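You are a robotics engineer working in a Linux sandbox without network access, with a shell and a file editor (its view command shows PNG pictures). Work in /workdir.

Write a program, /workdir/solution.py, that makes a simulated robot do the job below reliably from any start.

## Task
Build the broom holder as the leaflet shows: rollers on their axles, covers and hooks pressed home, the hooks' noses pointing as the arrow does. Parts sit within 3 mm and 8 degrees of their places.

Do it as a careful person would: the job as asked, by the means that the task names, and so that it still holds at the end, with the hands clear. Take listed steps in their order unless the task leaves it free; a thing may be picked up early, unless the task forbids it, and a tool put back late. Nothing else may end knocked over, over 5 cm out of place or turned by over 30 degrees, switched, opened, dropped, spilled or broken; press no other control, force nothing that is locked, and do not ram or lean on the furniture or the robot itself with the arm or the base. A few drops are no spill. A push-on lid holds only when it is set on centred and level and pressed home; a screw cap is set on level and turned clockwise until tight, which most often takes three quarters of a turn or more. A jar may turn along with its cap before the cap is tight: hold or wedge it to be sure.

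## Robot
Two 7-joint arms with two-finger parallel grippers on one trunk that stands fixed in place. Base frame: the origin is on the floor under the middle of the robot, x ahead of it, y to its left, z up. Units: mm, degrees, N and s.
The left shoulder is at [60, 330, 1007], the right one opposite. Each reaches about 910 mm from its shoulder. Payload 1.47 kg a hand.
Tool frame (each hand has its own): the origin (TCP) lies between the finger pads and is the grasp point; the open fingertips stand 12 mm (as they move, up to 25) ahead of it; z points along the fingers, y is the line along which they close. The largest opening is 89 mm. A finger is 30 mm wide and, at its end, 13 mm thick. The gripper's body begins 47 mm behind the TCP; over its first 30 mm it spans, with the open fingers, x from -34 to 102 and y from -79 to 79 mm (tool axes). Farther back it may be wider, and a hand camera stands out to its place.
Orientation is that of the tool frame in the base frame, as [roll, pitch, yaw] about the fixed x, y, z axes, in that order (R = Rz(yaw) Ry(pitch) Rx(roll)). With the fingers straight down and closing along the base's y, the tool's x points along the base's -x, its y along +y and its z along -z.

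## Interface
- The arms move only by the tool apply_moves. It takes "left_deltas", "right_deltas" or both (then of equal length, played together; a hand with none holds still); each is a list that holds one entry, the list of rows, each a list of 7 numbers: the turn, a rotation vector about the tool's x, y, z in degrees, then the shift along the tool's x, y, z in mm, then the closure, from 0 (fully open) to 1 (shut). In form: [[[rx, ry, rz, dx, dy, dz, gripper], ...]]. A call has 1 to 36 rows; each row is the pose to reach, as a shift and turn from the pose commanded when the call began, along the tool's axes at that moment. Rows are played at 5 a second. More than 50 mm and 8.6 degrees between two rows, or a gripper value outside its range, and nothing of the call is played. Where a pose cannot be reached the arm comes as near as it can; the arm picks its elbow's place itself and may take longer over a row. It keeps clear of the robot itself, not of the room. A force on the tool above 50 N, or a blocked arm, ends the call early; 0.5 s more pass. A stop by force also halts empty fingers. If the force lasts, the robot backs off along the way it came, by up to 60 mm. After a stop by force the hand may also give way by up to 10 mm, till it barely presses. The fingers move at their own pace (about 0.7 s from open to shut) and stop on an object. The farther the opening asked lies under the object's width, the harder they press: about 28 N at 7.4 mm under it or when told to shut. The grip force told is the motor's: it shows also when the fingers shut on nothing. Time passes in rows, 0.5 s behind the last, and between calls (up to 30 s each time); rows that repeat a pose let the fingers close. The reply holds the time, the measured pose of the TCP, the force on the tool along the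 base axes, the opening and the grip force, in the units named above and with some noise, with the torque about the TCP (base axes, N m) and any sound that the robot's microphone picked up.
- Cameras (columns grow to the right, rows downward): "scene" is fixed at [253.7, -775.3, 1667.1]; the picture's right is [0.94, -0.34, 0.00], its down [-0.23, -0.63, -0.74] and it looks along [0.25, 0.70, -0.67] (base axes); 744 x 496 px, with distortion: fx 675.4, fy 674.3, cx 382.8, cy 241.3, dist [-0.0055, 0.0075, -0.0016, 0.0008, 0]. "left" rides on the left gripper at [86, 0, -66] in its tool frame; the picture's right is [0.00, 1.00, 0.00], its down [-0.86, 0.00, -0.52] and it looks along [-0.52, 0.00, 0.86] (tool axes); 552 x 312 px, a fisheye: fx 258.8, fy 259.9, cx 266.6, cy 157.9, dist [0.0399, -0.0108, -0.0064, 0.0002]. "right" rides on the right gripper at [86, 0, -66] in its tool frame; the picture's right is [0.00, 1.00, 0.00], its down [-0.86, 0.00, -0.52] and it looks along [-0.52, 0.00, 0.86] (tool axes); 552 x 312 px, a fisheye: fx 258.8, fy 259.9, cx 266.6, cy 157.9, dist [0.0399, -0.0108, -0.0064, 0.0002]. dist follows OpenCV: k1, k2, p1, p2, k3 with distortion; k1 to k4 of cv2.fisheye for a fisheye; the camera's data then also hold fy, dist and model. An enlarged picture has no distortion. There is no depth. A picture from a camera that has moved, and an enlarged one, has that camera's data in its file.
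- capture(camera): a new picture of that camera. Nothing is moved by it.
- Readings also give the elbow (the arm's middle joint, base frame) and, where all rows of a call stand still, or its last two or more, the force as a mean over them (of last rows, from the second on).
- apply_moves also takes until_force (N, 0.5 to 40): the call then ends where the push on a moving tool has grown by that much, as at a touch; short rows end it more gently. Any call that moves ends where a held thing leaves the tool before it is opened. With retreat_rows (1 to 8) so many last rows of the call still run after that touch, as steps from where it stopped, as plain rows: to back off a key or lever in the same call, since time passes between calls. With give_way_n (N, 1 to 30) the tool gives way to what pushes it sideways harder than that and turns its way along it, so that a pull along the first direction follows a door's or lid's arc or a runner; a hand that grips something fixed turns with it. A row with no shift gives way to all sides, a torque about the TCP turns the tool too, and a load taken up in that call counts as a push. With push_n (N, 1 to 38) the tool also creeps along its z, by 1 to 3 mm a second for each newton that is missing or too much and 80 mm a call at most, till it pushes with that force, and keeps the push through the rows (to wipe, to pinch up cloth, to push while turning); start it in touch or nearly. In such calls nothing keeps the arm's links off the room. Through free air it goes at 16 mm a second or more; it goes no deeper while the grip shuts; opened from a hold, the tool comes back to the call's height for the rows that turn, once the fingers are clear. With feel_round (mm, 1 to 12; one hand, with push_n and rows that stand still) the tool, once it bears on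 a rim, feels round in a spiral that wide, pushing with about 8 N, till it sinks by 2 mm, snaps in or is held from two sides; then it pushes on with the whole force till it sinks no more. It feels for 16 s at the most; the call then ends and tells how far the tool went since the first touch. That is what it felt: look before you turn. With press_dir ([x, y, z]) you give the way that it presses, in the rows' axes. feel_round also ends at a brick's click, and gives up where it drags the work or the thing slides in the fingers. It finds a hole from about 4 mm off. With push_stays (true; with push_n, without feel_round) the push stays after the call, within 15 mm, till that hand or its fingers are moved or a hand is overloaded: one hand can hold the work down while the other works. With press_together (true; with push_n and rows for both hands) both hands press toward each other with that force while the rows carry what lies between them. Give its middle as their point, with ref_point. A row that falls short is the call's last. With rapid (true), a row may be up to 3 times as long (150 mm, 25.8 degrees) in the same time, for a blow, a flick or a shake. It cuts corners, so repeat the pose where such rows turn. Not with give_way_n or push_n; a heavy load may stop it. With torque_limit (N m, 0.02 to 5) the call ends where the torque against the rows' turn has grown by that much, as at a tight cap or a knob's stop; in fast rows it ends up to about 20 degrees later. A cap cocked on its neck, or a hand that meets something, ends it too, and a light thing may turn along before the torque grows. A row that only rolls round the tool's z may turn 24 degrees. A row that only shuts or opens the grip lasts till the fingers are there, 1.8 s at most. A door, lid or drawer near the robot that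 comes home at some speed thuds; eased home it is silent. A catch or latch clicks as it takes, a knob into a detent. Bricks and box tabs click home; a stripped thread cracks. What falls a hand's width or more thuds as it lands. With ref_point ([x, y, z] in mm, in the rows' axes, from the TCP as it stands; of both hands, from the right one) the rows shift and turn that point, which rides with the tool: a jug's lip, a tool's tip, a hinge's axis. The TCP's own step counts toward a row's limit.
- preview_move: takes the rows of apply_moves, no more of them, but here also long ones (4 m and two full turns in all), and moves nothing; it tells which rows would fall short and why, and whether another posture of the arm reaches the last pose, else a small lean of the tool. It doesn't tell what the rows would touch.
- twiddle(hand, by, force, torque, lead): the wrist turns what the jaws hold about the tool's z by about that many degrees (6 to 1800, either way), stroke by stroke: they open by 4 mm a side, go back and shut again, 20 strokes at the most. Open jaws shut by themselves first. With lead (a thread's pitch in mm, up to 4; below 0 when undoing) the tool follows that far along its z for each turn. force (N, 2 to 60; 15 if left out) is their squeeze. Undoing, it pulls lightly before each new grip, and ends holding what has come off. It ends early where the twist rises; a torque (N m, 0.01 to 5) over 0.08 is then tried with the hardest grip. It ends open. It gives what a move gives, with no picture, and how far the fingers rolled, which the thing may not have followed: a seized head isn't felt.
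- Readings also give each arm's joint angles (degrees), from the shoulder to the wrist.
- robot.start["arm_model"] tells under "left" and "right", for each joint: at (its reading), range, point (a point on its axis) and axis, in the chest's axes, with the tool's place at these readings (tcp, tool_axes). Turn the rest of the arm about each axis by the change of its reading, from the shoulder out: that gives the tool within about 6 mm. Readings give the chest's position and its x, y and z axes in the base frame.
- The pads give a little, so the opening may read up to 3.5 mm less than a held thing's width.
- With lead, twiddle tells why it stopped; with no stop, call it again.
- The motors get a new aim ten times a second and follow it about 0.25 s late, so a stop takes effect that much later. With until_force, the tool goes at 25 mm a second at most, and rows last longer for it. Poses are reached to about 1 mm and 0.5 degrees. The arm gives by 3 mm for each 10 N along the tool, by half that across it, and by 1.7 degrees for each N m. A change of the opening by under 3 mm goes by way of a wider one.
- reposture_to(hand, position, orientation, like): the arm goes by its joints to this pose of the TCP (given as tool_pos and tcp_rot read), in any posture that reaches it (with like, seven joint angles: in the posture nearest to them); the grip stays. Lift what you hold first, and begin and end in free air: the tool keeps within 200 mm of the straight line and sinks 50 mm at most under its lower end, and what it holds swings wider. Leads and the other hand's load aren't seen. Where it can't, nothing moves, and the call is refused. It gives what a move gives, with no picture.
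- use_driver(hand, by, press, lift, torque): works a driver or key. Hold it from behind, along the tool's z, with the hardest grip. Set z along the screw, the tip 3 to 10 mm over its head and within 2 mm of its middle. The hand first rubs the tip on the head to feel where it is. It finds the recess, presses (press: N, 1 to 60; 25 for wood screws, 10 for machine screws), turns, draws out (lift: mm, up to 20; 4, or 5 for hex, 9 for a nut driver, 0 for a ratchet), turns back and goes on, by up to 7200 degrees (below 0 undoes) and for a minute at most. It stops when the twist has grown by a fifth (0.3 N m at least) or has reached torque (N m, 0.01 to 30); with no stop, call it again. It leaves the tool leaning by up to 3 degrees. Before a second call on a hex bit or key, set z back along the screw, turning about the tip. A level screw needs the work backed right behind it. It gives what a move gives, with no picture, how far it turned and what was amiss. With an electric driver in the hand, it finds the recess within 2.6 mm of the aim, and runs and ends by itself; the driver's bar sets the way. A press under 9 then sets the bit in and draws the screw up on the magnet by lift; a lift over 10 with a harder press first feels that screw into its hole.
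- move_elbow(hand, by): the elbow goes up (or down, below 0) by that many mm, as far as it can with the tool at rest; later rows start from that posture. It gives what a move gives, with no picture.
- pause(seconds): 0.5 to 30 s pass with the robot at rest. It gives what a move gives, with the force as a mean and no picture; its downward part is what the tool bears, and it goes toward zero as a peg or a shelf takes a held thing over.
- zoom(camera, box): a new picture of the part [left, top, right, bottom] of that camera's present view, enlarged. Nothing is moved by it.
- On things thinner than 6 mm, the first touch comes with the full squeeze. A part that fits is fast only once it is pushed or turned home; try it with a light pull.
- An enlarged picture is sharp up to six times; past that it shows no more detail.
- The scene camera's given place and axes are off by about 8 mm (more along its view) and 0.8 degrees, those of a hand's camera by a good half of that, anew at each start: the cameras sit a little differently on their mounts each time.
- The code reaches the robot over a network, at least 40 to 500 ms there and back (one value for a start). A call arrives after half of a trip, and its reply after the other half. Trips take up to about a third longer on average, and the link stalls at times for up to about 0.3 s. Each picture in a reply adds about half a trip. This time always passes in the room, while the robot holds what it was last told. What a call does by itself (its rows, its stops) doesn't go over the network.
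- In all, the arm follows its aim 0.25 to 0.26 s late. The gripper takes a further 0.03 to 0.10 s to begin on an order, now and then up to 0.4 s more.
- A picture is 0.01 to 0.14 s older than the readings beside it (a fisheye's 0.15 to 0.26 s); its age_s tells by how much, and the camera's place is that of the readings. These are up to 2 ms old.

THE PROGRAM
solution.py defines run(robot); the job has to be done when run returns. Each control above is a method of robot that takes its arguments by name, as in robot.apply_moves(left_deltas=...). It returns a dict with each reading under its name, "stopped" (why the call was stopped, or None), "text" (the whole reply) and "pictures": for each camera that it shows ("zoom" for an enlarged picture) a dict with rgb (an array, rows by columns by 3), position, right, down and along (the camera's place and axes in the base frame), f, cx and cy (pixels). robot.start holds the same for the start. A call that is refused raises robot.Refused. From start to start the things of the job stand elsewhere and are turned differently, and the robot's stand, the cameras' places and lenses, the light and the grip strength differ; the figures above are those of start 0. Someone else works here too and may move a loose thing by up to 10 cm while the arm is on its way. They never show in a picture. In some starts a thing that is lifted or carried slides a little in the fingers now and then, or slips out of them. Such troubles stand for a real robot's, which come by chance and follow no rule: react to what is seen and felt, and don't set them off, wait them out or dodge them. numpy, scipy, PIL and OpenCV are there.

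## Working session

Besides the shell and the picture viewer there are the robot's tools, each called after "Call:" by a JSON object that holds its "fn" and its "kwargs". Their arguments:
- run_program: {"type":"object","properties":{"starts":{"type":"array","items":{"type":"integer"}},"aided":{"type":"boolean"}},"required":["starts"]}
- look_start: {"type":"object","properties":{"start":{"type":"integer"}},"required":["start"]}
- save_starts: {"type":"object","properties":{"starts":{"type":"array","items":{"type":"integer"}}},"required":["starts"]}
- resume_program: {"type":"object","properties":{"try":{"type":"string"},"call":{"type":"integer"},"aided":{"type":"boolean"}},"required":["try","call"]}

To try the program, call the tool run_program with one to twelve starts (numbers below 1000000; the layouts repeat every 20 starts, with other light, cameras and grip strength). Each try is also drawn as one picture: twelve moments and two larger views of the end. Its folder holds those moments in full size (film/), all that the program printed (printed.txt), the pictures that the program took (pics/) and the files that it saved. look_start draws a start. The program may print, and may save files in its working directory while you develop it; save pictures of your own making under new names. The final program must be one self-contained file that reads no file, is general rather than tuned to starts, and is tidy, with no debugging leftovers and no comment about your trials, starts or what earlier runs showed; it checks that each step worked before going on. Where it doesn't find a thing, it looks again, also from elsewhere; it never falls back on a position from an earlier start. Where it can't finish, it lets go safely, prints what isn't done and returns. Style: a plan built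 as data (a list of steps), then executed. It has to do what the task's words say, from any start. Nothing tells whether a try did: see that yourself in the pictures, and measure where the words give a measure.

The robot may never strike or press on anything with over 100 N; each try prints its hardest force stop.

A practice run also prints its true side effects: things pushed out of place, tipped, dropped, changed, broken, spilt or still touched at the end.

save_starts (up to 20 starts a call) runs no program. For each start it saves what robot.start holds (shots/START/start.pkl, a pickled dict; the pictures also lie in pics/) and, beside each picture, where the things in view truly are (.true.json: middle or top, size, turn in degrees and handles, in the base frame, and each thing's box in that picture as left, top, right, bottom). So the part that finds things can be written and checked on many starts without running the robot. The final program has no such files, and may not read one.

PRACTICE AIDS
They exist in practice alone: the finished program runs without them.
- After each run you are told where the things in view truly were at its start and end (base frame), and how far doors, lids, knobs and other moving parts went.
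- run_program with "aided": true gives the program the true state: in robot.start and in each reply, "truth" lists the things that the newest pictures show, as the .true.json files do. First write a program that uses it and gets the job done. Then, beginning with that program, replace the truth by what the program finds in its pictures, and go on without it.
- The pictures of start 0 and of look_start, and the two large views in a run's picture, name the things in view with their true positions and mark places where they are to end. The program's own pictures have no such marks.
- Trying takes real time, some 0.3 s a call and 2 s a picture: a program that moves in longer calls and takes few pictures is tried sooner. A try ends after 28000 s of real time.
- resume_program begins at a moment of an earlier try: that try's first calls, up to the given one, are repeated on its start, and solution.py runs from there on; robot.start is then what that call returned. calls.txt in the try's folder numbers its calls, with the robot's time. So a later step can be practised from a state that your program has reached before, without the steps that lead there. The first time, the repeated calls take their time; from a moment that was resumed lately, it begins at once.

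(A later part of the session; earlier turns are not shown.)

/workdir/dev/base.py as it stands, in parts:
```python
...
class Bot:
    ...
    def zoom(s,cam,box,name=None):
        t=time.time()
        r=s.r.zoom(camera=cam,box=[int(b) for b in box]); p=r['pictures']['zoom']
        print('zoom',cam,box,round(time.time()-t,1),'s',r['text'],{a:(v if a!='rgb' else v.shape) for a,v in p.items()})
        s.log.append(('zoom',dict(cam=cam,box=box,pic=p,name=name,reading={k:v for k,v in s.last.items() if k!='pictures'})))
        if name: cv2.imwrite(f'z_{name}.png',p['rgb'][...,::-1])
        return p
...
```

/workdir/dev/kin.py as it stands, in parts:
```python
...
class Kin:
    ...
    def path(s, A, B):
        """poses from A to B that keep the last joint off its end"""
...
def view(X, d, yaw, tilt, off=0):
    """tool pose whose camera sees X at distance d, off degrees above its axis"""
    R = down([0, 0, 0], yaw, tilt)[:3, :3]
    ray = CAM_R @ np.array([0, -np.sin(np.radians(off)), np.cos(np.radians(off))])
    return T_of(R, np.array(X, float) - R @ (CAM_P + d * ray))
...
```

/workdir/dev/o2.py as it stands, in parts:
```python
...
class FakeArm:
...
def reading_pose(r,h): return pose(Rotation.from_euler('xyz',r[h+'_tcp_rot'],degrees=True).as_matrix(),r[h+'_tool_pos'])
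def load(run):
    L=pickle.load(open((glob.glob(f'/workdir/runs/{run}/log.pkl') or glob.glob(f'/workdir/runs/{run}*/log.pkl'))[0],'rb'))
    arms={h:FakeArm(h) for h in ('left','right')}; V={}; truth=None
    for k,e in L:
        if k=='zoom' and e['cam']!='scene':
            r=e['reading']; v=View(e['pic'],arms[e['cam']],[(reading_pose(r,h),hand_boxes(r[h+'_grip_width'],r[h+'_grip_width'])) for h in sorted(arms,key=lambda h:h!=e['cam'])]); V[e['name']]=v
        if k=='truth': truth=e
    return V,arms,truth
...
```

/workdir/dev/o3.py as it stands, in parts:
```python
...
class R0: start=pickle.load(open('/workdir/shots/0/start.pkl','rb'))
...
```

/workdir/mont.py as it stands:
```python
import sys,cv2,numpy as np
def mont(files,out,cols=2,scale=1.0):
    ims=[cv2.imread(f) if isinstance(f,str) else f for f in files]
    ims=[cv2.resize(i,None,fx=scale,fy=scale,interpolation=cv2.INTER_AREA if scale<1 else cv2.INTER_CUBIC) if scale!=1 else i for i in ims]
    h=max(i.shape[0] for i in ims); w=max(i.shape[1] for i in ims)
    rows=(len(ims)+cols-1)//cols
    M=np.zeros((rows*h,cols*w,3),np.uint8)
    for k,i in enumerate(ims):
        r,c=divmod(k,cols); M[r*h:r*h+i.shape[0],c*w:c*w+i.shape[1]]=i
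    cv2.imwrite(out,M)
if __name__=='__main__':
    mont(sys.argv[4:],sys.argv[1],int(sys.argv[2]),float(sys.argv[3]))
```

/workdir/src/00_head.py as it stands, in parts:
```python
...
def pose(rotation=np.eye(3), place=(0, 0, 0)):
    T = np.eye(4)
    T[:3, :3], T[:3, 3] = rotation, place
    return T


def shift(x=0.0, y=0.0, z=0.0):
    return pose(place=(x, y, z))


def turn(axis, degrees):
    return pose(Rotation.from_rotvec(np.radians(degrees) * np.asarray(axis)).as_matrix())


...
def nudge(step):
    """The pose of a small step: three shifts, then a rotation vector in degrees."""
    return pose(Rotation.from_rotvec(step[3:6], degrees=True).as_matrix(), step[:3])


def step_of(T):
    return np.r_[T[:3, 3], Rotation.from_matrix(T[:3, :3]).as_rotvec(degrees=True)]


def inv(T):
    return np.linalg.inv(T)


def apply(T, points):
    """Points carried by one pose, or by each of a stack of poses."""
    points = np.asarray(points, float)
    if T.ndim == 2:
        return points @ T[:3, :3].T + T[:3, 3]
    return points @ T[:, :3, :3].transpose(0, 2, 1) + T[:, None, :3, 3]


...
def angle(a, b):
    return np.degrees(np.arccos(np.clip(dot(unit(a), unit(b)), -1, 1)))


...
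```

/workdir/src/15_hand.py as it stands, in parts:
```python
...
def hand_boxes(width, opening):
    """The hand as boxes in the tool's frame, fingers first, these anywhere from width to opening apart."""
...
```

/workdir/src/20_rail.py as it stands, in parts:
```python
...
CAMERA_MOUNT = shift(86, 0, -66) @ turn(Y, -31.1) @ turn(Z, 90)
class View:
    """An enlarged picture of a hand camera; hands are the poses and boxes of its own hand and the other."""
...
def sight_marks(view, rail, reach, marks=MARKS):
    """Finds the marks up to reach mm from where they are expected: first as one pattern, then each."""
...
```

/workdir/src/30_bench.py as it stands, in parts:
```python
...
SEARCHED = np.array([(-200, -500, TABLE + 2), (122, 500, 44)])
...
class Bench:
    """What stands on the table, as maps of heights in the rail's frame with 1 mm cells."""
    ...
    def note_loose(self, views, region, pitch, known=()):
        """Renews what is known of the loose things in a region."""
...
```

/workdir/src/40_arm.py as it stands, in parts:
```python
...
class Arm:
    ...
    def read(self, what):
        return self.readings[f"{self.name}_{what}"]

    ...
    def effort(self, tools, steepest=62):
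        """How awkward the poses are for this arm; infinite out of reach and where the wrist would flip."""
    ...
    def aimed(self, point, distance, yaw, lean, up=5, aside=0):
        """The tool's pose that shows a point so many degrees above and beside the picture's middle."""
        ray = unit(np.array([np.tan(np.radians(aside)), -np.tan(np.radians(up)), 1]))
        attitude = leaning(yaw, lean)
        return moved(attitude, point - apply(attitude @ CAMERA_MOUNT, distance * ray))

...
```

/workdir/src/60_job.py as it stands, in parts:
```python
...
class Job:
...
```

```bash
cd /workdir && for s in 9 15 8; do echo "== $s"; grep "^#" runs/012_start$s/log.txt | grep -v "^# mount\|^# survey" | grep -v "^# take sup 0.[89]\|^# kept\|^# seat sup 0.[789]\|^# load 3 sup 0.[789]\|^# gripped 1[24]\|^# gripped 2[56]\|^# gripped 4[56].. 46" | cut -c1-150; done; python - <<'EOF'
exec(open('/workdir/dev/o2.py').read())
for s in range(20):
    st=pickle.load(open(f'/workdir/shots/{s}/start.pkl','rb')); p=st['pictures']['left']
    print(s,st['left_joint angles'],st['right_joint angles'], step_of(inv(reading_pose(st,'left')@CAMERA_MOUNT)@pose(np.c_[p['right'],p['down'],p['along']],p['position'])).round(1), round(p['f']))
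EOF
```

```text
== 9
# rough 0.9490974 [736.  -34.  766.7   0.    0.    0. ]
# rail [739.7 -30.6 762.4   0.1  -0.    0.3] [ 0.6 -0.5 -1.2  0.  -0.  -0.6]
# ===== the left roller on its axle
# examine roller [638.9 355.6 766.6] sup 0.89 miss 0.22 at [639.  356.  765.9] tilt 29 | err [ 0.  -0.  -0.1] true tilt 29
# route 4.7 l:10  seat lean 9/30 z 783
# put_in [-0.5  0.4 10.2]
# ===== the right roller on its axle
# examine roller [635.8 247.  776.1] sup 0.95 miss 0.14 at [635.9 246.7 772.9] tilt 0 | err [-0.1 -0.3 -0.1] true tilt 0
# route 6.9 r:11  seat lean 45/45 z 782
# put_in [ 0.1  1.3 10.5]
# ===== the left cover pressed home
# examine cover [633.4  91.  776.1] sup 0.90 miss 0.21 at [634.4  90.6 768.6] tilt 16 | err [ 0.4 -0.4  0.6] true tilt 17
# route 6.6 l:136  seat lean 37/40 z 797
# gripped 41.8 41
# put_in [-0.7  0.2  5.7]
# felt 1 [ 0.3  1.7 -4.5]
# ===== the right cover pressed home
# examine cover [ 780.7 -415.9  766.3] sup 0.48 miss 0.39 at [ 778.  -410.5  756.7] tilt 86 | err [ 196.  -359.5   -6.3] true tilt 28
# examine cover [ 780.4 -416.   766.2] sup 0.55 miss 0.42 at [ 776.9 -411.1  757.9] tilt 89 | err [ 194.9 -360.1   -5.1] true tilt 28
# route 24.1 r:w12  FETCH lean 19
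# take sup 0.25 miss 0.91 at [ 777.1 -411.4  757.8] tilt 89 moved 0.42
# SETBACK the part is no longer where it was
# seat sup 0.00 miss 0.00 at [ 748.1 -118.1  795.8] tilt 0 [ 0.  0.  1.  0. -0.  0.] | err [  -0.9 -132.1    1.8] true tilt 3
# examine cover [ 670.7 -402.4  767.4] sup 0.27 miss 0.60 at [ 665.4 -398.3  773.5] tilt 72 | err [  83.4 -347.3   10.5] true tilt 28
# examine cover [ 670.6 -401.7  768.7] sup 0.31 miss 0.50 at [ 656.3 -398.3  770.4] tilt 169 | err [  74.3 -347.3    7.4] true tilt 28
# route None
# examine cover [580.1 -51.7 767.6] sup 0.78 miss 0.33 at [582.3 -51.1 762.6] tilt 27 | err [ 0.3 -0.1 -0.4] true tilt 28
# route 22.2 l:w42  FETCH lean 15
# gripped 7.8 42
# SETBACK the fingers do not close on the part as they should
# seat sup 0.00 miss 0.60 at [ 748.1 -118.1  795.8] tilt 0 [-0.  0.  1.  0.  0. -0.] | err [  -0.9 -132.1    1.8] true tilt 3
# examine cover [ 780.8 -415.5  765.4] sup 0.47 miss 0.39 at [ 776.7 -411.2  757.9] tilt 88 | err [ 203.7 -362.2   -4.1] true tilt 31
# examine cover [ 780.2 -415.8  766.5] sup 0.48 miss 0.53 at [ 777.  -411.5  757.6] tilt 88 | err [ 204.  -362.5   -4.4] true tilt 31
# route None
# examine cover [ 670.5 -402.4  767.4] sup 0.29 miss 0.52 at [ 658.8 -400.2  777.4] tilt 47 | err [  85.8 -351.2   15.4] true tilt 31
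# examine cover [ 670.4 -401.9  767.6] sup 0.26 miss 0.52 at [ 660.4 -402.7  765.1] tilt 82 | err [  87.4 -353.7    3.1] true tilt 31
# route None
# examine cover [569.6 -39.4 762.1] sup 0.68 miss 0.38 at [572.8 -47.6 762.2] tilt 31 | err [-0.2  1.4  0.2] true tilt 31
# examine cover [571.8 -47.8 767.1] sup 0.69 miss 0.40 at [573.2 -49.  761.5] tilt 32 | err [ 0.2 -0.  -0.5] true tilt 31
# route 15.0 r:144  REST lean 15/12 z 770
# gripped 41.7 41
# examine cover [ 640.4 -269.8  775.1] sup 0.89 miss 0.21 at [ 640.8 -269.3  768.5] tilt 16 | err [-0.2  0.7  0.5] true tilt 17
# route 3.4 r:41  seat lean 22/38 z 794
# put_in [0.2 0.3 6.6]
# felt 1 [0.8 0.3 0.2]
# ===== the left hook pressed home
# examine hook [ 661.  -103.3  771.2] sup 0.91 miss 0.20 at [ 656.8 -100.2  768.8] tilt 91 | err [-0.2 -0.2 -0.2] true tilt 92
# route 9.1 l:90 HAND r:24 seat lean 14/40 z 773
# take sup 0.76 miss 0.40 at [ 656.9 -100.8  768.9] tilt 91 moved 0.77
# put_in [0.  1.2 4.7]
# felt 1 [ 1.5  2.5 -1. ]
# ===== the middle hook pressed home
# examine hook [ 670.7 -402.9  765.8] sup 0.75 miss 0.31 at [ 664.2 -401.6  768.4] tilt 90 | err [-0.8  0.4  0.4] true tilt 90
# route 7.3 r:67 HAND l:5 seat lean 15/28 z 772
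# gripped 13.7 14
# put_in [-0.1 -0.8  6. ]
# felt 1 [1.5 1.1 0.3]
# ===== the right hook pressed home
# examine hook [ 781.5 -416.2  766.1] sup 0.75 miss 0.38 at [ 779.4 -416.8  762.6] tilt 53 | err [0.4 0.2 1.6] true tilt 53
# route 22.6 r:w16  FETCH lean 39
# examine hook [ 637.8 -191.   774.5] sup 0.87 miss 0.25 at [ 640.8 -192.   767.6] tilt 68 | err [-0.2 -0.  -0.4] true tilt 68
# route 21.9 r:w14  FETCH lean 0
# take sup 0.79 miss 0.35 at [ 640.5 -192.3  768.1] tilt 68 moved 0.77
# examine hook [ 632.5 -109.8  773.8] sup 0.79 miss 0.34 at [ 634.9 -110.2  768.5] tilt 68 | err [-0.1  0.8  0.5] true tilt 68
# route 21.0 r:w14  FETCH lean 12
# examine hook [634.5 -35.  774.5] sup 0.78 miss 0.34 at [635.3 -34.1 768.1] tilt 69 | err [0.3 0.9 0.1] true tilt 68
# route 6.5 l:101 HAND r:15 seat lean 9/15 z 772
# gripped 13.7 14
# put_in [0.6 0.2 5.9]
# felt 1 [-0.9  1.2  0.1]
# ['VmHWM:\t  423388 kB\n'] 222.12
== 15
# rough 0.8478104 [732.  -36.  762.1   0.    0.    0. ]
# rough 0.8023058 [724.  -28.  771.3   0.    0.    0. ]
# rail [739.7 -30.5 762.    0.   -0.    0.3] [ 0.5  0.5 -3.2  0.   0.   0.1]
# ===== the left roller on its axle
# examine roller [635.  257.7 775.9] sup 0.96 miss 0.12 at [635.1 256.9 773.3] tilt 0 | err [ 0.1 -0.1  0.3] true tilt 0
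# route 5.4 l:10  seat lean 30/30 z 782
# take sup 0.00 miss 0.56 at [635.1 256.9 773.3] tilt 0 moved 0.0
# SETBACK the part is no longer where it was
# seat sup 0.00 miss 0.00 at [747.4  23.  782. ] tilt 0 [0. 0. 1. 0. 0. 0.] | err [84.4 63.   9. ] true tilt 0
# examine roller [618.1 194.1 775.8] sup 0.89 miss 0.22 at [618.2 193.9 772.5] tilt 1 | err [ 0.2 -0.1 -0.5] true tilt 0
# route 5.4 l:10  seat lean 29/30 z 782
# put_in [-1.  -0.3  9.2]
# ===== the right roller on its axle
# examine roller [665.3 -37.6 773.5] sup 0.79 miss 0.26 at [662.7 -40.2 773.5] tilt 0 | err [-0.3 -0.2  0.5] true tilt 0
# route 4.8 r:2  seat lean 30/30 z 782
# put_in [-0.1 -0.4 10.5]
# ===== the left cover pressed home
# examine cover [591.6 334.2 771.9] sup 0.72 miss 0.33 at [591.7 325.3 766.3] tilt 26 | err [-0.3  0.3  0.3] true tilt 25
# examine cover [590.5 328.  770.3] sup 0.77 miss 0.31 at [591.7 325.4 766.4] tilt 26 | err [-0.3  0.4  0.4] true tilt 25
# route 21.6 l:w42  FETCH lean 12
# gripped 42.1 42
# examine cover [649.3 209.7 775.2] sup 0.89 miss 0.23 at [649.7 210.  768.4] tilt 16 | err [-0.3  0.   0.4] true tilt 17
# route 7.1 l:136  seat lean 38/40 z 797
# gripped 42.0 41
# put_in [ 0.5 -0.4  5.1]
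# felt 1 [ 1.1  0.2 -1.8]
# ===== the right cover pressed home
# examine cover [608.6  24.5 777.2] sup 0.95 miss 0.13 at [609.   24.6 768.6] tilt 16 | err [-0.   0.6  0.6] true tilt 17
# route 4.0 r:3  seat lean 22/38 z 794
# put_in [1.2 0.1 5.7]
# felt 1 [-0.9  1.4  0.2]
# ===== the left hook pressed home
# examine hook [ 676.2 -239.   769.3] sup 0.86 miss 0.21 at [ 671.7 -244.   768.8] tilt 92 | err [-0.3  0.  -0.2] true tilt 92
# route 13.1 r:77  REST lean 13/13 z 768
# examine hook [639.9  43.  771.6] sup 0.87 miss 0.26 at [639.8  48.6 768.5] tilt 92 | err [-0.2 -0.4 -0.5] true tilt 92
# route 5.1 l:79 HAND r:17 seat lean 2/40 z 772
# put_in [0.2 1.2 5.1]
# felt 1 [ 1.2  1.6 -0. ]
# ===== the middle hook pressed home
# examine hook [ 665.5 -319.8  768.7] sup 0.78 miss 0.26 at [ 661.5 -327.2  769. ] tilt 92 | err [-0.5 -0.2 -0. ] true tilt 92
# route 6.7 r:64 HAND l:5 seat lean 2/28 z 772
# put_in [ 0.8 -0.3  5.7]
# felt 1 [-0.3  0.1  0.1]
# ===== the right hook pressed home
# examine hook [ 781.8 -346.3  774.4] sup 0.90 miss 0.21 at [ 777.8 -346.8  768.2] tilt 68 | err [-0.2  0.2  0.2] true tilt 68
# route 21.7 r:w14  FETCH lean 12
# examine hook [646.6 -30.3 773.5] sup 0.89 miss 0.23 at [644.8 -30.5 767.5] tilt 69 | err [-0.2 -0.5 -0.5] true tilt 68
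# route 21.2 r:w14  FETCH lean 12
# examine hook [644.9 -22.2 774.5] sup 0.91 miss 0.19 at [642.6 -26.6 767.6] tilt 68 | err [-0.4  0.4 -0.4] true tilt 68
# route 7.2 l:101 HAND r:15 seat lean 8/15 z 772
# put_in [ 0.7 -0.5  6.3]
# felt 1 [-0.4 -1.   0.6]
# ['VmHWM:\t  443340 kB\n'] 180.91
== 8
# rough 0.9801312 [636. -32. 770.   0.   0.   0.]
# rail [639.7 -30.6 761.7   0.1  -0.   -0.1] [-0.1  0.3  0.7 -0.  -0.  -0.1]
# ===== the left roller on its axle
# examine roller [541.  154.2 776.6] sup 0.98 miss 0.09 at [540.7 154.2 773.2] tilt 0 | err [-0.3  0.2  0.2] true tilt 0
# route 2.3 r:2  seat lean 30/30 z 779
# put_in [-1.1  0.   5.4]
# ===== the right roller on its axle
# examine roller [725.6 112.  762.1] sup 0.75 miss 0.30 at [725.4 108.9 762.8] tilt 90 | err [-0.6 -0.1  0.8] true tilt 90
# route 22.8 l:w28  FETCH lean 12
# take sup 0.78 miss 0.23 at [725.4 109.1 762.7] tilt 90 moved 0.29
# examine roller [538.  -30.6 776.3] sup 0.91 miss 0.19 at [538.5 -30.5 774.9] tilt 91 | err [-0.5  0.5  0.9] true tilt 90
# route 13.7 l:30  REST lean 6/0 z 774
# examine roller [541.9 129.2 776.5] sup 0.91 miss 0.19 at [541.8 128.7 775.2] tilt 89 | err [-0.2  0.7  1.2] true tilt 90
# route 6.9 l:24  seat lean 41/48 z 782
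# put_in [0.  0.7 9.9]
# ===== the left cover pressed home
# examine cover [570.8 367.9 766.6] sup 0.86 miss 0.24 at [570.9 365.6 757.6] tilt 18 | err [-0.1 -0.4  0.6] true tilt 17
# route 7.3 l:61  REST lean 8/8 z 770
# examine cover [487.4 344.2 767.5] sup 0.75 miss 0.37 at [487.  342.4 763.6] tilt 29 | err [ 0.  -0.6  0.6] true tilt 29
# route 3.7 l:86  seat lean 12/25 z 797
# gripped 40.6 41
# put_in [0.2 0.4 5.5]
# felt 1 [ 1.2  0.6 -0.5]
# ===== the right cover pressed home
# examine cover [ 560.6 -432.8  758.2] sup 0.31 miss 0.45 at [ 555.6 -427.9  768.2] tilt 73 | err [ -93.4 -441.9  -26.8] true tilt 1
# examine cover [ 560.5 -432.5  758.1] sup 0.29 miss 0.43 at [ 550.5 -428.   762.3] tilt 49 | err [ -98.5 -442.   -32.7] true tilt 1
# route None
# examine cover [ 675.5 -278.2  769.8] sup 0.32 miss 0.43 at [ 688.7 -275.7  770.7] tilt 171 | err [  39.7 -289.7  -24.3] true tilt 1
# examine cover [ 675.6 -277.3  769.8] sup 0.29 miss 0.48 at [ 684.6 -274.8  779. ] tilt 63 | err [  35.6 -288.8  -16. ] true tilt 1
# route None
# examine cover [540.1 127.9 775.6] sup 0.81 miss 0.31 at [540.7 128.3 768.4] tilt 17 | err [-0.3  0.3  0.4] true tilt 17
# route 1.7 r:2  seat lean 8/25 z 794
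# load 3 sup 0.69 miss 0.35 at [ 646.6 -117.7  817.7] tilt 4 change [ 0.5  0.5 -2.2 -3.   1.  -1.8] | err [0.6 0.3 0.7] true tilt 3
# put_in [1.4 1.1 7.8]
# felt 0 [ -0.2   4.1 -16.3]
# pushed 0 [1.4 1.6 1.6] [-15.0, -5.8, 32.7]
# pressed 0 [  2.5   4.2 -19.9] [-20.4, -5.3, 33.3]
# pressed 1 [  2.5   2.6 -21.6] [-17.3, -5.6, 34.9]
# ===== the left hook pressed home
# examine hook [ 477.5 -102.1  765.1] sup 0.82 miss 0.26 at [476.8 -96.8 764.9] tilt 70 | err [-0.2  0.2 -0.1] true tilt 70
# route 22.0 l:w14  FETCH lean 19
# gripped 13.8 14
# examine hook [547.8  51.1 770.4] sup 0.90 miss 0.21 at [544.   55.1 769.4] tilt 91 | err [0.  0.1 0.4] true tilt 92
# route 4.0 l:79 HAND r:16 seat lean 2/28 z 772
# put_in [0.5 0.3 5.7]
# felt 1 [ 2.1  1.2 -0.7]
# ===== the middle hook pressed home
# examine hook [ 675.4 -278.6  770.3] sup 0.92 miss 0.18 at [ 680.1 -275.2  768.9] tilt 91 | err [-0.9 -0.2 -0.1] true tilt 92
# route 6.3 r:64 HAND l:4 seat lean 2/15 z 772
# take sup 0.71 miss 0.42 at [570.2 -14.4 846.9] tilt 50 moved 0.39
# put_in [-0.6 -0.7  7. ]
# felt 1 [ 2.5 -0.7 -0.6]
# ===== the right hook pressed home
# examine hook [ 562.9 -427.8  757. ] sup 0.76 miss 0.34 at [ 556.6 -428.8  756.5] tilt 92 | err [-0.4  0.2 -0.5] true tilt 92
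# route 6.5 r:38 HAND l:23 seat lean 2/28 z 772
# take sup 0.78 miss 0.37 at [ 557.  -428.6  756.7] tilt 91 moved 0.44
# gripped 13.8 14
# take sup 0.79 miss 0.34 at [570.9 -13.7 848.1] tilt 64 moved 0.95
# put_in [ 0.4 -0.2  5.8]
# felt 1 [ 1.2  0.8 -8.9]
# ['VmHWM:\t  433504 kB\n'] 168.29
0 [36.6, -23.2, -15.1, 118.7, -5.9, 83.8, -156.8] [-12.1, 8.3, -29.8, 98.0, 4.3, 74.8, 137.3] [ 0.2 -0.4 -0.6  0.  -0.1 -0.1] 259
1 [-31.7, -15.7, -12.3, 116.9, -3.4, 78.5, 137.1] [41.7, -7.8, -12.3, 110.8, -1.7, 76.9, -150.1] [ 0.1 -0.5 -0.7  0.  -0.   0.1] 259
2 [-62.1, -22.7, 36.8, 114.6, 13.4, 84.1, 151.1] [35.7, -10.0, 3.8, 109.0, 0.7, 80.9, -140.6] [ 0.2 -0.  -0.1 -0.1  0.   0. ] 259
3 [73.6, -25.5, -44.8, 126.9, -18.5, 72.8, -142.6] [30.2, -5.5, -0.6, 115.5, -0.1, 70.0, -150.3] [-0.1 -0.2 -0.6 -0.   0.1  0.1] 259
4 [78.0, -22.1, -54.2, 122.0, -18.6, 72.2, -148.2] [58.8, -21.2, -20.0, 113.7, -7.1, 86.3, -139.4] [ 0.4  0.2 -0.3 -0.  -0.  -0. ] 259
5 [3.7, 11.0, 26.7, 95.6, -5.1, 74.6, -148.6] [74.1, -42.2, -42.9, 127.3, -27.3, 86.7, -138.7] [ 0.  -0.1 -0.4 -0.  -0.1  0.1] 259
6 [-23.7, 8.6, -16.5, 84.7, 2.5, 87.1, 139.9] [90.8, -44.0, -54.4, 113.3, -34.5, 95.0, -137.7] [ 0.3 -0.5 -0.8 -0.1 -0.1 -0.1] 259
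7 [64.8, -25.2, -48.5, 122.7, -19.2, 75.5, -155.9] [5.1, 5.8, 23.4, 101.7, -2.4, 73.0, -150.8] [-0.3  0.  -0.4  0.   0.1  0. ] 259
8 [83.6, -37.3, -48.4, 122.3, -27.1, 85.1, -135.8] [83.2, -20.4, -49.1, 114.0, -15.5, 80.1, -141.2] [-0.1 -0.3 -0.8  0.   0.  -0.1] 259
9 [38.6, -17.8, -14.4, 117.0, -4.4, 80.3, -154.4] [83.9, -26.7, -49.8, 118.8, -20.5, 79.9, -138.9] [-0.2 -1.7 -0.6 -0.  -0.   0. ] 259
10 [42.2, -13.3, -3.9, 108.1, -0.9, 85.2, -141.6] [97.8, -39.7, -57.6, 108.8, -32.7, 94.3, -135.5] [-0.1  0.1 -0.5 -0.  -0.  -0.1] 259
11 [81.4, -43.9, -46.8, 126.1, -30.5, 87.6, -134.7] [37.3, -11.3, 1.4, 107.2, 0.3, 84.0, -141.3] [-0.3 -0.6  4.1 -0.1  0.  -0.1] 259
12 [51.3, -27.7, -39.3, 124.5, -17.5, 78.1, -160.9] [27.0, -3.6, 4.1, 108.4, 0.3, 75.2, -148.9] [ 0.  -0.3 -0.7 -0.1  0.1 -0. ] 259
13 [27.8, -5.4, 2.2, 109.8, 0.2, 75.6, -150.1] [-60.6, 36.3, 89.6, 101.4, -36.9, 80.5, -144.1] [ 0.  -0.1 -0.4  0.1  0.  -0.1] 259
14 [81.7, -43.8, -46.6, 125.3, -30.3, 88.3, -134.7] [19.4, 2.1, 9.7, 92.2, -0.4, 85.8, -151.0] [ 0.  -0.2 -0.8 -0.   0.1  0.1] 259
15 [39.1, -14.3, -14.2, 124.7, -3.7, 69.2, -153.3] [67.4, -25.5, -51.6, 121.2, -20.3, 76.2, -156.2] [-0.4 -0.2 -0.3 -0.1 -0.1  0. ] 259
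16 [27.7, -1.3, 5.0, 109.6, 0.1, 71.7, -147.4] [105.5, -34.9, -85.9, 101.9, -35.2, 82.5, -154.2] [ 0.2  0.3 -0.4  0.1  0.1 -0. ] 259
17 [83.5, -36.8, -49.0, 123.4, -27.1, 83.6, -135.9] [44.5, -13.7, -6.0, 109.4, -1.4, 84.1, -141.2] [-0.2  0.1 -0.6  0.  -0.1 -0. ] 259
18 [86.6, -52.0, -42.7, 118.0, -33.3, 102.8, -131.3] [61.1, -23.9, -22.6, 120.5, -9.1, 81.9, -138.5] [-0.3 -0.6 -0.7 -0.1 -0.   0. ] 259
19 [83.3, -38.9, -47.7, 122.2, -27.8, 86.7, -135.5] [47.3, -17.0, -9.8, 112.3, -2.8, 84.5, -141.7] [-0.  -0.6  0.4  0.   0.  -0. ] 259
```

```bash
cd /workdir && cat >> dev/o3.py <<'EOF'
def run_views(run, limit=999):
    run='/workdir/runs/'+run
    calls=[int(l.split()[0]) for l in open(run+'/calls.txt') if 'zoom' in l]; pics=sorted(glob.glob(run+'/pics/*zoom.png'),key=lambda f:int(os.path.basename(f).split('_')[0]))
    hand={}; marks={}; last=0
    for l in open(run+'/log.txt'):
        w=l.split()
        if w and w[0].isdigit(): last=int(w[0]); hand[last]=w[3]
        elif w[:1]==['#']: marks.setdefault(w[1],[]).append(last)
    arms={h:FakeArm(h) for h in 'lr'}; out=[]
    for c,f in list(zip(calls,pics))[:limit]:
        h=hand[max(k for k in hand if k<c)]; j=json.load(open(f[:-3]+'json'))
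        tool=pose(np.c_[j['right'],j['down'],j['along']],j['position'])@inv(CAMERA_MOUNT); u,_,vt=np.linalg.svd(tool[:3,:3]); tool[:3,:3]=u@vt
        v=View(dict(rgb=cv2.imread(f)[...,::-1].copy(),f=j['f'],cx=j['cx'],cy=j['cy']),arms[h],[(tool,hand_boxes(89,89))]); v.call=c; v.file=f; out.append(v)
    return out,arms,marks
EOF
cat > dev/t_cal.py <<'EOF'
exec(open('/workdir/dev/o3.py').read())
import re
TR={1:(690,20),2:(690,120),4:(640,-30),8:(640,-30),9:(740,-30),12:(690,70),15:(740,-30)}
sets=[]
for s,(x,y) in TR.items():
    V,arms,marks=run_views(f'012_start{s}',32); log=open(f'/workdir/runs/012_start{s}/log.txt').read()
    rail=nudge(np.array(re.search(r'# rail \[([^\]]*)\]',log).group(1).split(),float))
    for h,name in (('l','left'),('r','right')):
        arms[h].mount=CAMERA_MOUNT@nudge(np.array(re.search(r'# mount '+name+r' \[([^\]]*)\]',log).group(1).split(),float))
        vs=[v for v in V if v.arm.name==h and marks['rough'][-1]+1<v.call<=marks['rail'][0]+1]
        S=[q for v in vs for q in sight_marks(v,rail,2.5)]
        sets.append(dict(s=s,h=h,tr=(x,y,762),n=len(vs),P=np.array([q.point for q in S]),tools=np.array([q.view.tool for q in S]),seen=np.array([(q.pixel-q.view.centre)/q.view.f for q in S]),axes=np.array([q.view.centre for q in S]),call=np.array([q.view.call for q in S])))
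        print(s,h,len(vs),len(S),[(round(float(angle(v.pose[:3,2],-Z))),round(float(np.linalg.norm(v.pose[:3,3]-rail[:3,3])))) for v in vs])
pickle.dump(sets,open('/workdir/dev/cal012.pkl','wb'))
EOF
python dev/t_cal.py; cat > dev/t_cal2.py <<'EOF'
exec(open('/workdir/dev/o2.py').read())
sets=pickle.load(open('/workdir/dev/cal012.pkl','rb'))
def miss(d,x):
    cams=d['tools']@CAMERA_MOUNT@nudge(x[4:10]); W=apply(shift(*(d['tr']+x[:3]))@turn(Z,x[3]),d['P'])
    p=np.einsum('nji,nj->ni',cams[:,:3,:3],W-cams[:,:3,3]); q=p[:,:2]/p[:,2:]; r2=(q*q).sum(1,keepdims=True)
    return (q*(1+x[10]/100+x[11]/100*r2)+x[12:14]/250-d['seen'])*250
for sl in ([1e-4]*4,[1,1e-4,1e-4,1e-4],[1,1,1e-4,1e-4],[1,1,2,2]):
    print(sl); E=[]
    for d in sets:
        r=least_squares(lambda x:np.r_[miss(d,x).ravel(),x[4:]*.25/np.array([4,4,4,.4,.4,.4,*sl])],np.zeros(14),loss='soft_l1',f_scale=.4); x=r.x
        print(d['s'],d['h'],x[:4].round(1),x[4:10].round(1),x[10:].round(2),np.percentile(np.linalg.norm(miss(d,x),axis=1),[50,90])); E.append(x[:4])
    print(np.mean(E,0),np.std(E,0))
EOF
python dev/t_cal2.py
```

```text
1 l 6 47 [(21, 284), (6, 263), (3, 210), (8, 245), (16, 278), (4, 259)]
1 r 5 40 [(21, 293), (6, 268), (4, 218), (4, 248), (16, 286)]
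2 l 6 47 [(21, 301), (6, 276), (4, 225), (8, 258), (16, 295), (4, 275)]
2 r 4 32 [(9, 297), (4, 218), (4, 248), (4, 282)]
4 l 6 47 [(21, 298), (6, 273), (4, 221), (4, 252), (16, 291), (4, 270)]
4 r 6 48 [(21, 292), (7, 267), (4, 216), (8, 250), (16, 286), (4, 267)]
8 l 6 47 [(21, 299), (5, 273), (4, 222), (4, 255), (16, 291), (5, 270)]
8 r 6 48 [(21, 291), (7, 264), (4, 215), (8, 248), (16, 284), (4, 264)]
9 l 4 32 [(9, 300), (4, 222), (4, 251), (4, 288)]
9 r 4 32 [(10, 299), (4, 218), (3, 248), (17, 287)]
12 l 6 47 [(21, 286), (6, 262), (4, 209), (8, 246), (16, 279), (4, 261)]
12 r 5 40 [(9, 297), (18, 267), (4, 218), (4, 250), (16, 286)]
15 l 4 32 [(9, 311), (4, 232), (4, 264), (4, 298)]
15 r 4 31 [(9, 307), (4, 226), (4, 259), (16, 291)]
[0.0001, 0.0001, 0.0001, 0.0001]
1 l [-0.5 -0.2  0.1  0.2] [ 3.2  1.7  2.3  0.1 -0.   0.2] [ 0.  0.  0. -0.] [0.23 0.43]
1 r [ 0.2 -0.5 -0.3 -0.2] [-2.5 -0.6 -5.  -0.2  0.1 -0.1] [ 0.  0. -0. -0.] [0.21 0.37]
2 l [ 0.4 -0.5 -0.3 -0.2] [-3.2  3.2 -4.4  0.2 -0.3 -0.6] [-0.  0. -0.  0.] [0.18 0.42]
2 r [-1.5 -0.5  1.4  0.1] [ 1.2  0.5  1.8 -0.1  0.2 -0.3] [0. 0. 0. 0.] [0.22 0.45]
4 l [-0.  -0.5  0.6 -0.1] [ 0.3  3.2 -6.5  0.5 -0.  -0.1] [ 0.  0.  0. -0.] [0.2  0.41]
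4 r [-0.7 -1.3 -0.2  0.1] [ 0.4  3.8 -1.7 -0.1 -0.  -0.2] [-0.  0.  0.  0.] [0.2 0.4]
8 l [-0.5 -0.7  0.4  0.1] [ 0.3  2.8  1.8  0.2 -0.1 -0.5] [ 0.  0.  0. -0.] [0.22 0.43]
8 r [ 0.7 -0.4 -0.8  0. ] [-1.3  0.6 10.   0.2  0.  -0. ] [0. 0. 0. 0.] [0.22 0.46]
9 l [-0.2 -1.1 -0.1 -0.2] [ 0.9  7.9  0.7 -0.1  0.1 -0.1] [ 0.  0.  0. -0.] [0.16 0.29]
9 r [-0.6  0.2  1.3  0.4] [-3.  -2.   1.5 -0.4  0.2 -0.6] [-0.  0.  0. -0.] [0.17 0.29]
12 l [-0.2 -0.7  0.3 -0.2] [-0.2 -4.   8.3 -0.1  0.2 -0. ] [ 0.  0. -0.  0.] [0.21 0.43]
12 r [ 1.2  0.3 -3.5 -0.5] [-0.8 -0.9  4.6 -0.1  0.   0.8] [ 0. -0.  0.  0.] [0.26 0.63]
15 l [ 0.  -1.2 -0.5 -0. ] [-4.4  3.2 -3.  -0.   0.3 -0. ] [-0.  0. -0. -0.] [0.12 0.28]
15 r [-0.6  0.1  1.6  0.5] [-2.6 -0.9 -2.5  0.3 -0.1 -0.6] [-0.  0. -0.  0.] [0.16 0.34]
[-0.16 -0.49 -0.   -0.  ] [0.65 0.47 1.2  0.25]
[1, 0.0001, 0.0001, 0.0001]
1 l [-0.5 -0.1  0.2  0.2] [3.  1.6 0.3 0.1 0.  0.2] [ 0.9  0.   0.  -0. ] [0.22 0.43]
1 r [ 0.2 -0.5 -0.3 -0.3] [-2.5 -0.5 -5.8 -0.2  0.1 -0.1] [ 0.38  0.   -0.   -0.  ] [0.21 0.34]
2 l [ 0.4 -0.5 -0.4 -0.2] [-3.1  3.3 -3.5  0.2 -0.3 -0.6] [-0.37  0.   -0.    0.  ] [0.18 0.46]
2 r [-1.5 -0.5  1.4  0.1] [ 1.2  0.5  0.6 -0.1  0.2 -0.3] [0.56 0.   0.   0.  ] [0.24 0.49]
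4 l [-0.  -0.5  0.8 -0.1] [ 0.3  3.1 -8.4  0.4  0.  -0.1] [ 0.75  0.    0.   -0.  ] [0.17 0.37]
4 r [-0.7 -1.3 -0.2  0.1] [ 0.4  3.8 -1.2 -0.1 -0.  -0.2] [-0.2  0.   0.   0. ] [0.2  0.41]
8 l [-0.6 -0.7  0.5  0.1] [ 0.3  2.8  0.7  0.2 -0.1 -0.5] [ 0.41  0.    0.   -0.  ] [0.22 0.43]
8 r [ 0.7 -0.4 -0.8 -0. ] [-1.3  0.6  9.9  0.1  0.  -0. ] [0.05 0.   0.   0.  ] [0.22 0.46]
9 l [-0.2 -1.1 -0.1 -0.2] [ 0.9  7.9  0.7 -0.1  0.1 -0.1] [ 0.01  0.    0.   -0.  ] [0.16 0.29]
9 r [-0.6  0.2  1.3  0.4] [-3.  -2.   1.5 -0.4  0.2 -0.6] [-0.  0.  0. -0.] [0.17 0.29]
12 l [-0.2 -0.7  0.4 -0.2] [-0.3 -4.1  6.4 -0.2  0.2 -0. ] [ 0.8  0.  -0.   0. ] [0.21 0.37]
12 r [ 1.3  0.3 -3.5 -0.5] [-0.8 -0.9  4.3 -0.1  0.   0.8] [ 0.12 -0.    0.    0.  ] [0.24 0.63]
15 l [ 0.  -1.1 -0.6 -0. ] [-4.4  3.2 -2.7 -0.   0.3 -0. ] [-0.12  0.   -0.   -0.  ] [0.12 0.27]
15 r [-0.5  0.1  1.7  0.5] [-2.6 -1.  -1.3  0.3 -0.1 -0.7] [-0.59  0.   -0.    0.  ] [0.14 0.3 ]
[-0.16 -0.49  0.04 -0.01] [0.65 0.46 1.23 0.26]
[1, 1, 0.0001, 0.0001]
1 l [-0.5 -0.1  0.2  0.2] [3.  1.6 0.2 0.1 0.  0.2] [ 0.89  0.17  0.   -0.  ] [0.22 0.4 ]
1 r [ 0.2 -0.5 -0.3 -0.2] [-2.4 -0.5 -5.9 -0.2  0.1 -0.1] [ 0.33  0.34 -0.   -0.  ] [0.2  0.35]
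2 l [ 0.4 -0.5 -0.4 -0.2] [-3.3  3.3 -3.6  0.2 -0.3 -0.6] [-0.4   0.41  0.    0.  ] [0.17 0.45]
2 r [-1.5 -0.5  1.4  0.1] [ 1.4  0.5  0.3 -0.1  0.1 -0.3] [0.5  0.68 0.   0.  ] [0.2 0.5]
4 l [-0.  -0.5  0.8 -0.1] [ 0.2  3.1 -8.7  0.4  0.  -0.1] [ 0.74  0.47  0.   -0.  ] [0.18 0.38]
4 r [-0.6 -1.3 -0.3  0.1] [ 0.5  3.9 -1.4 -0.1 -0.1 -0.2] [-0.25  0.59  0.    0.  ] [0.2 0.4]
8 l [-0.5 -0.7  0.5  0.1] [ 0.2  2.8  0.6  0.2 -0.1 -0.5] [ 0.4  0.2  0.  -0. ] [0.2  0.42]
8 r [ 0.8 -0.4 -0.8 -0. ] [-1.2  0.6  9.8  0.2  0.  -0. ] [-0.07  0.6   0.    0.  ] [0.22 0.52]
9 l [-0.2 -1.1 -0.  -0.2] [ 0.8  7.8  0.4 -0.1  0.1 -0.1] [-0.02  0.39  0.   -0.  ] [0.14 0.27]
9 r [-0.5  0.2  1.3  0.4] [-3.  -2.   1.4 -0.4  0.2 -0.6] [-0.01  0.11  0.   -0.  ] [0.16 0.29]
12 l [-0.2 -0.7  0.4 -0.2] [-0.4 -4.1  6.3 -0.2  0.3 -0. ] [ 0.78  0.21 -0.    0.  ] [0.21 0.37]
12 r [ 1.2  0.3 -3.5 -0.5] [-0.8 -0.9  4.4 -0.1  0.   0.8] [ 0.13 -0.1   0.    0.  ] [0.24 0.65]
15 l [ 0.1 -1.1 -0.6 -0. ] [-4.5  3.2 -2.8 -0.   0.3 -0. ] [-0.16  0.35  0.   -0.  ] [0.13 0.27]
15 r [-0.5  0.1  1.8  0.5] [-2.6 -1.  -1.5  0.3 -0.1 -0.7] [-0.62  0.29 -0.    0.  ] [0.13 0.3 ]
[-0.14 -0.49  0.04 -0.  ] [0.65 0.47 1.24 0.26]
[1, 1, 2, 2]
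1 l [-0.5 -0.2  0.3  0.2] [ 3.3  1.5 -0.   0.1  0.1  0.2] [ 0.9   0.33  0.8  -0.25] [0.21 0.4 ]
1 r [ 0.2 -0.4 -0.1 -0.2] [-2.5 -0.8 -6.4 -0.1  0.1 -0.1] [ 0.44  0.39 -0.24 -0.73] [0.2  0.35]
2 l [ 0.4 -0.5 -0.6 -0.2] [-3.1  3.7 -3.6  0.1 -0.3 -0.6] [-0.36  0.49  0.37  0.57] [0.16 0.42]
2 r [-1.4 -0.5  0.5  0.1] [ 1.9  1.1  1.7 -0.   0.2 -0.2] [0.27 0.67 0.96 0.52] [0.17 0.46]
4 l [-0.  -0.5  0.9 -0.1] [ 0.6  2.9 -8.9  0.4  0.2 -0.1] [ 0.79  0.81  1.28 -0.26] [0.19 0.32]
4 r [-0.6 -1.3 -0.2  0.1] [ 0.8  3.9 -1.1 -0.1  0.  -0.2] [-0.37  0.53  0.59  0.  ] [0.18 0.42]
8 l [-0.6 -0.8  1.   0. ] [ 0.9  1.9 -0.2  0.3  0.1 -0.5] [ 0.48  0.58  1.35 -1.18] [0.22 0.38]
8 r [ 0.8 -0.5 -1.2  0. ] [-0.8  1.4 11.   0.1  0.1 -0. ] [-0.42  0.6   0.84  1.24] [0.21 0.43]
9 l [-0.3 -1.1  0.8 -0.3] [ 1.2  7.3 -0.6 -0.1  0.1 -0.1] [ 0.1   0.46  0.72 -0.62] [0.13 0.27]
9 r [-0.5  0.3  0.9  0.4] [-2.7 -2.   2.1 -0.3  0.3 -0.6] [-0.13  0.13  0.61 -0.15] [0.12 0.3 ]
12 l [-0.2 -0.7  0.4 -0.2] [-0.6 -4.1  6.4 -0.2  0.2 -0. ] [ 0.74  0.09 -0.51  0.07] [0.21 0.36]
12 r [ 1.4  0.2 -3.1 -0.4] [-0.  -0.3  5.9 -0.5  0.3  0.7] [-0.75  0.17  1.85  2.2 ] [0.19 0.45]
15 l [ 0.1 -1.2 -0.3 -0. ] [-4.4  2.9 -3.3 -0.   0.3  0. ] [-0.15  0.39  0.12 -0.41] [0.13 0.27]
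15 r [-0.5  0.   1.9  0.6] [-2.7 -1.  -1.7  0.2 -0.1 -0.7] [-0.58  0.27 -0.27  0.17] [0.12 0.29]
[-0.13 -0.52  0.08 -0.01] [0.65 0.47 1.15 0.25]
```

View /workdir/runs/012_start9/film.png

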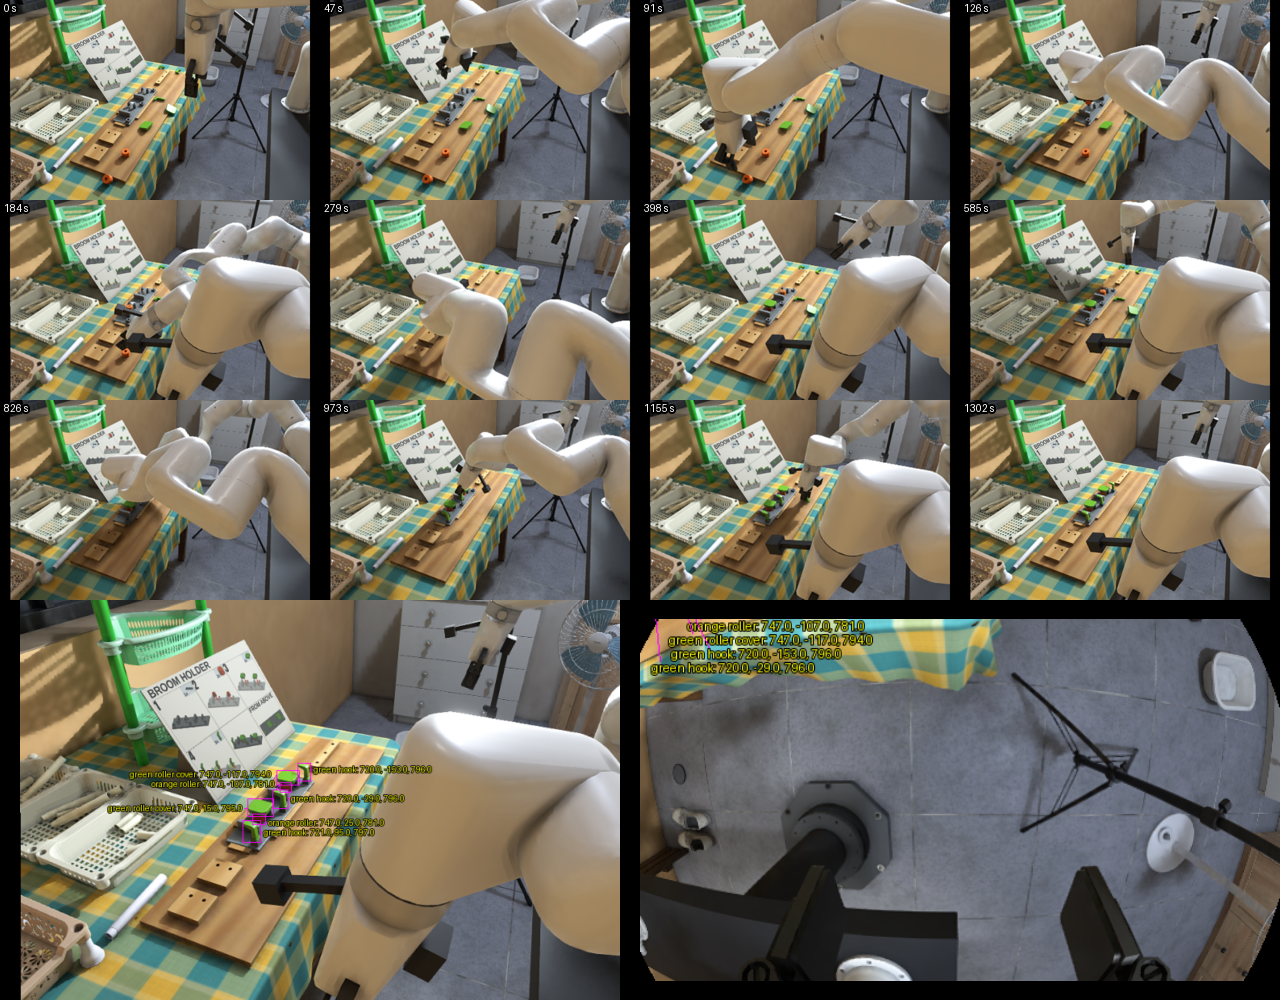

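```bash
cd /workdir && cat > /tmp/d4.py <<'EOF'
exec(open('/workdir/dev/o3.py').read())
job=Job(R0); arm=job.arms[0]
rails=[(590,70),(590,-80),(640,-80),(640,70),(690,120),(690,-120),(740,-30),(740,30)]
for lean in (-30,-20,-10,45,55):
  for yaw in range(-150,151,30):
    row=[]
    for x,y in rails:
        T=arm.aimed(np.array([x,y,778.]),240,yaw,lean)[None]; row.append(arm.effort(T,66)[0])
    if np.isfinite(row).any(): print(lean,yaw,np.round(row,1),round(T[0,2,3]))
EOF
python /tmp/d4.py
cat > dev/t_spots.py <<'EOF'
exec(open('/workdir/dev/o3.py').read())
import re
for s in (1,2,4,8,9,12,15):
    V,arms,marks=run_views(f'012_start{s}',40); log=open(f'/workdir/runs/012_start{s}/log.txt').read()
    rail=nudge(np.array(re.search(r'# rail \[([^\]]*)\]',log).group(1).split(),float))
    for h,name in (('l','left'),('r','right')):
        arms[h].mount=CAMERA_MOUNT@nudge(np.array(re.search(r'# mount '+name+r' \[([^\]]*)\]',log).group(1).split(),float))
    vs=[v for v in V if marks['rail'][0]+1<v.call<=marks['survey'][0]+1]
    B=Bench(rail); B.note_loose(vs,SEARCHED,3); P=B.loose['green']
    plan=np.zeros(B.SIZE,np.uint8); c=tuple(np.round(P[:,:2]-B.CORNER).astype(int).T); plan[c]=1; plan=cv2.dilate(plan,np.ones((5,5)))
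    n,lab,st,_=cv2.connectedComponentsWithStats(plan); D=cv2.distanceTransform(plan,cv2.DIST_L2,5)
    print(s,len(vs),[(*P[lab[c]==i].mean(0)[:2].round().astype(int).tolist(),int(st[i,4]),round(float(D[lab==i].max()))) for i in range(1,n) if st[i,4]>50])
EOF
python dev/t_spots.py
```

```text
-30 -150 [0.8 0.6 0.9 0.8 1.  inf 2.  1. ] 898
-30 -120 [0.4 inf inf 0.8 0.9 inf inf inf] 898
-30 60 [0.6 1.5 inf inf inf inf inf inf] 898
-30 90 [0.6 0.9 0.9 0.6 0.6 1.8 inf 2.1] 898
-30 120 [1.8 2.9 2.5 1.6 1.2 2.3 1.7 1.5] 898
-20 -150 [0.7 0.6 1.2 0.8 1.  inf inf 1.6] 912
-20 -120 [0.3 inf inf 0.5 0.8 inf inf inf] 912
-20 -90 [1.5 inf inf inf inf inf inf inf] 912
-20 60 [0.2 1.3 inf 1.3 inf inf inf inf] 912
-20 90 [0.6 0.9 0.9 0.5 0.5 inf inf inf] 912
-20 120 [1.5 inf 2.1 1.5 1.2 2.3 2.  1.5] 912
-10 -150 [0.8 0.8 2.1 0.9 1.  inf inf inf] 922
-10 -120 [0.3 inf inf 0.4 0.9 inf inf inf] 922
-10 -90 [0.3 inf inf inf inf inf inf inf] 922
-10 -60 [1.2 inf inf inf inf inf inf inf] 922
-10 0 [1.4 inf inf inf inf inf inf inf] 922
-10 30 [0.5 inf inf inf inf inf inf inf] 922
-10 60 [0.2 1.3 inf 0.7 inf inf inf inf] 922
-10 90 [0.6 0.9 1.7 0.6 0.7 inf inf inf] 922
-10 120 [1.6 inf inf 1.6 1.3 inf inf 2.9] 922
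45 -120 [2.4 2.8 inf inf inf inf inf inf] 898
45 -90 [1.5 1.3 1.2 1.4 1.4 1.5 2.4 2.3] 898
45 -60 [inf inf inf 2.7 1.9 inf 2.  1.8] 898
45 -30 [inf inf 2.1 inf inf 1.5 1.4 1.8] 898
45 0 [inf 2.3 2.2 inf inf 1.6 2.3 inf] 898
45 30 [1.5 1.3 1.4 1.4 1.4 inf 1.7 1.1] 898
45 60 [1.7 inf inf 2.1 2.  inf inf inf] 898
55 -90 [2.2 2.1 1.8 2.  2.  1.8 2.7 2.7] 880
55 30 [2.2 1.9 1.9 2.1 2.6 inf 2.1 1.7] 880
55 60 [2.4 inf inf 3.1 2.8 inf inf inf] 880
1 6 [(-162, 266, 2317, 24), (-134, 394, 2665, 24), (-138, -217, 961, 9), (-84, -54, 1273, 14), (30, -332, 2071, 20)]
2 6 [(-154, 346, 2383, 23), (-149, -22, 1081, 11), (-73, -185, 1309, 14), (46, -289, 1258, 10), (94, 233, 3052, 26)]
4 6 [(-115, 138, 2380, 24), (-121, -76, 1093, 10), (-57, -325, 1063, 9), (31, -311, 1306, 11), (46, 282, 3109, 23)]
8 6 [(-162, -72, 1015, 10), (-155, 373, 2293, 23), (-73, 393, 2845, 23), (-82, -397, 1732, 17), (31, -245, 1690, 18)]
9 6 [(-160, -20, 2263, 23), (-106, 123, 2479, 25), (-77, -71, 1147, 11), (-73, -369, 1768, 18), (37, -381, 2437, 24)]
12 6 [(-101, -313, 1213, 12), (-75, -56, 1117, 10), (-54, -380, 910, 15), (50, 384, 3571, 27), (89, 121, 3034, 27)]
15 6 [(-151, 355, 2377, 24), (-132, 55, 2401, 25), (-84, -290, 1129, 11), (-68, -208, 1078, 9), (41, -315, 1060, 10)]
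```

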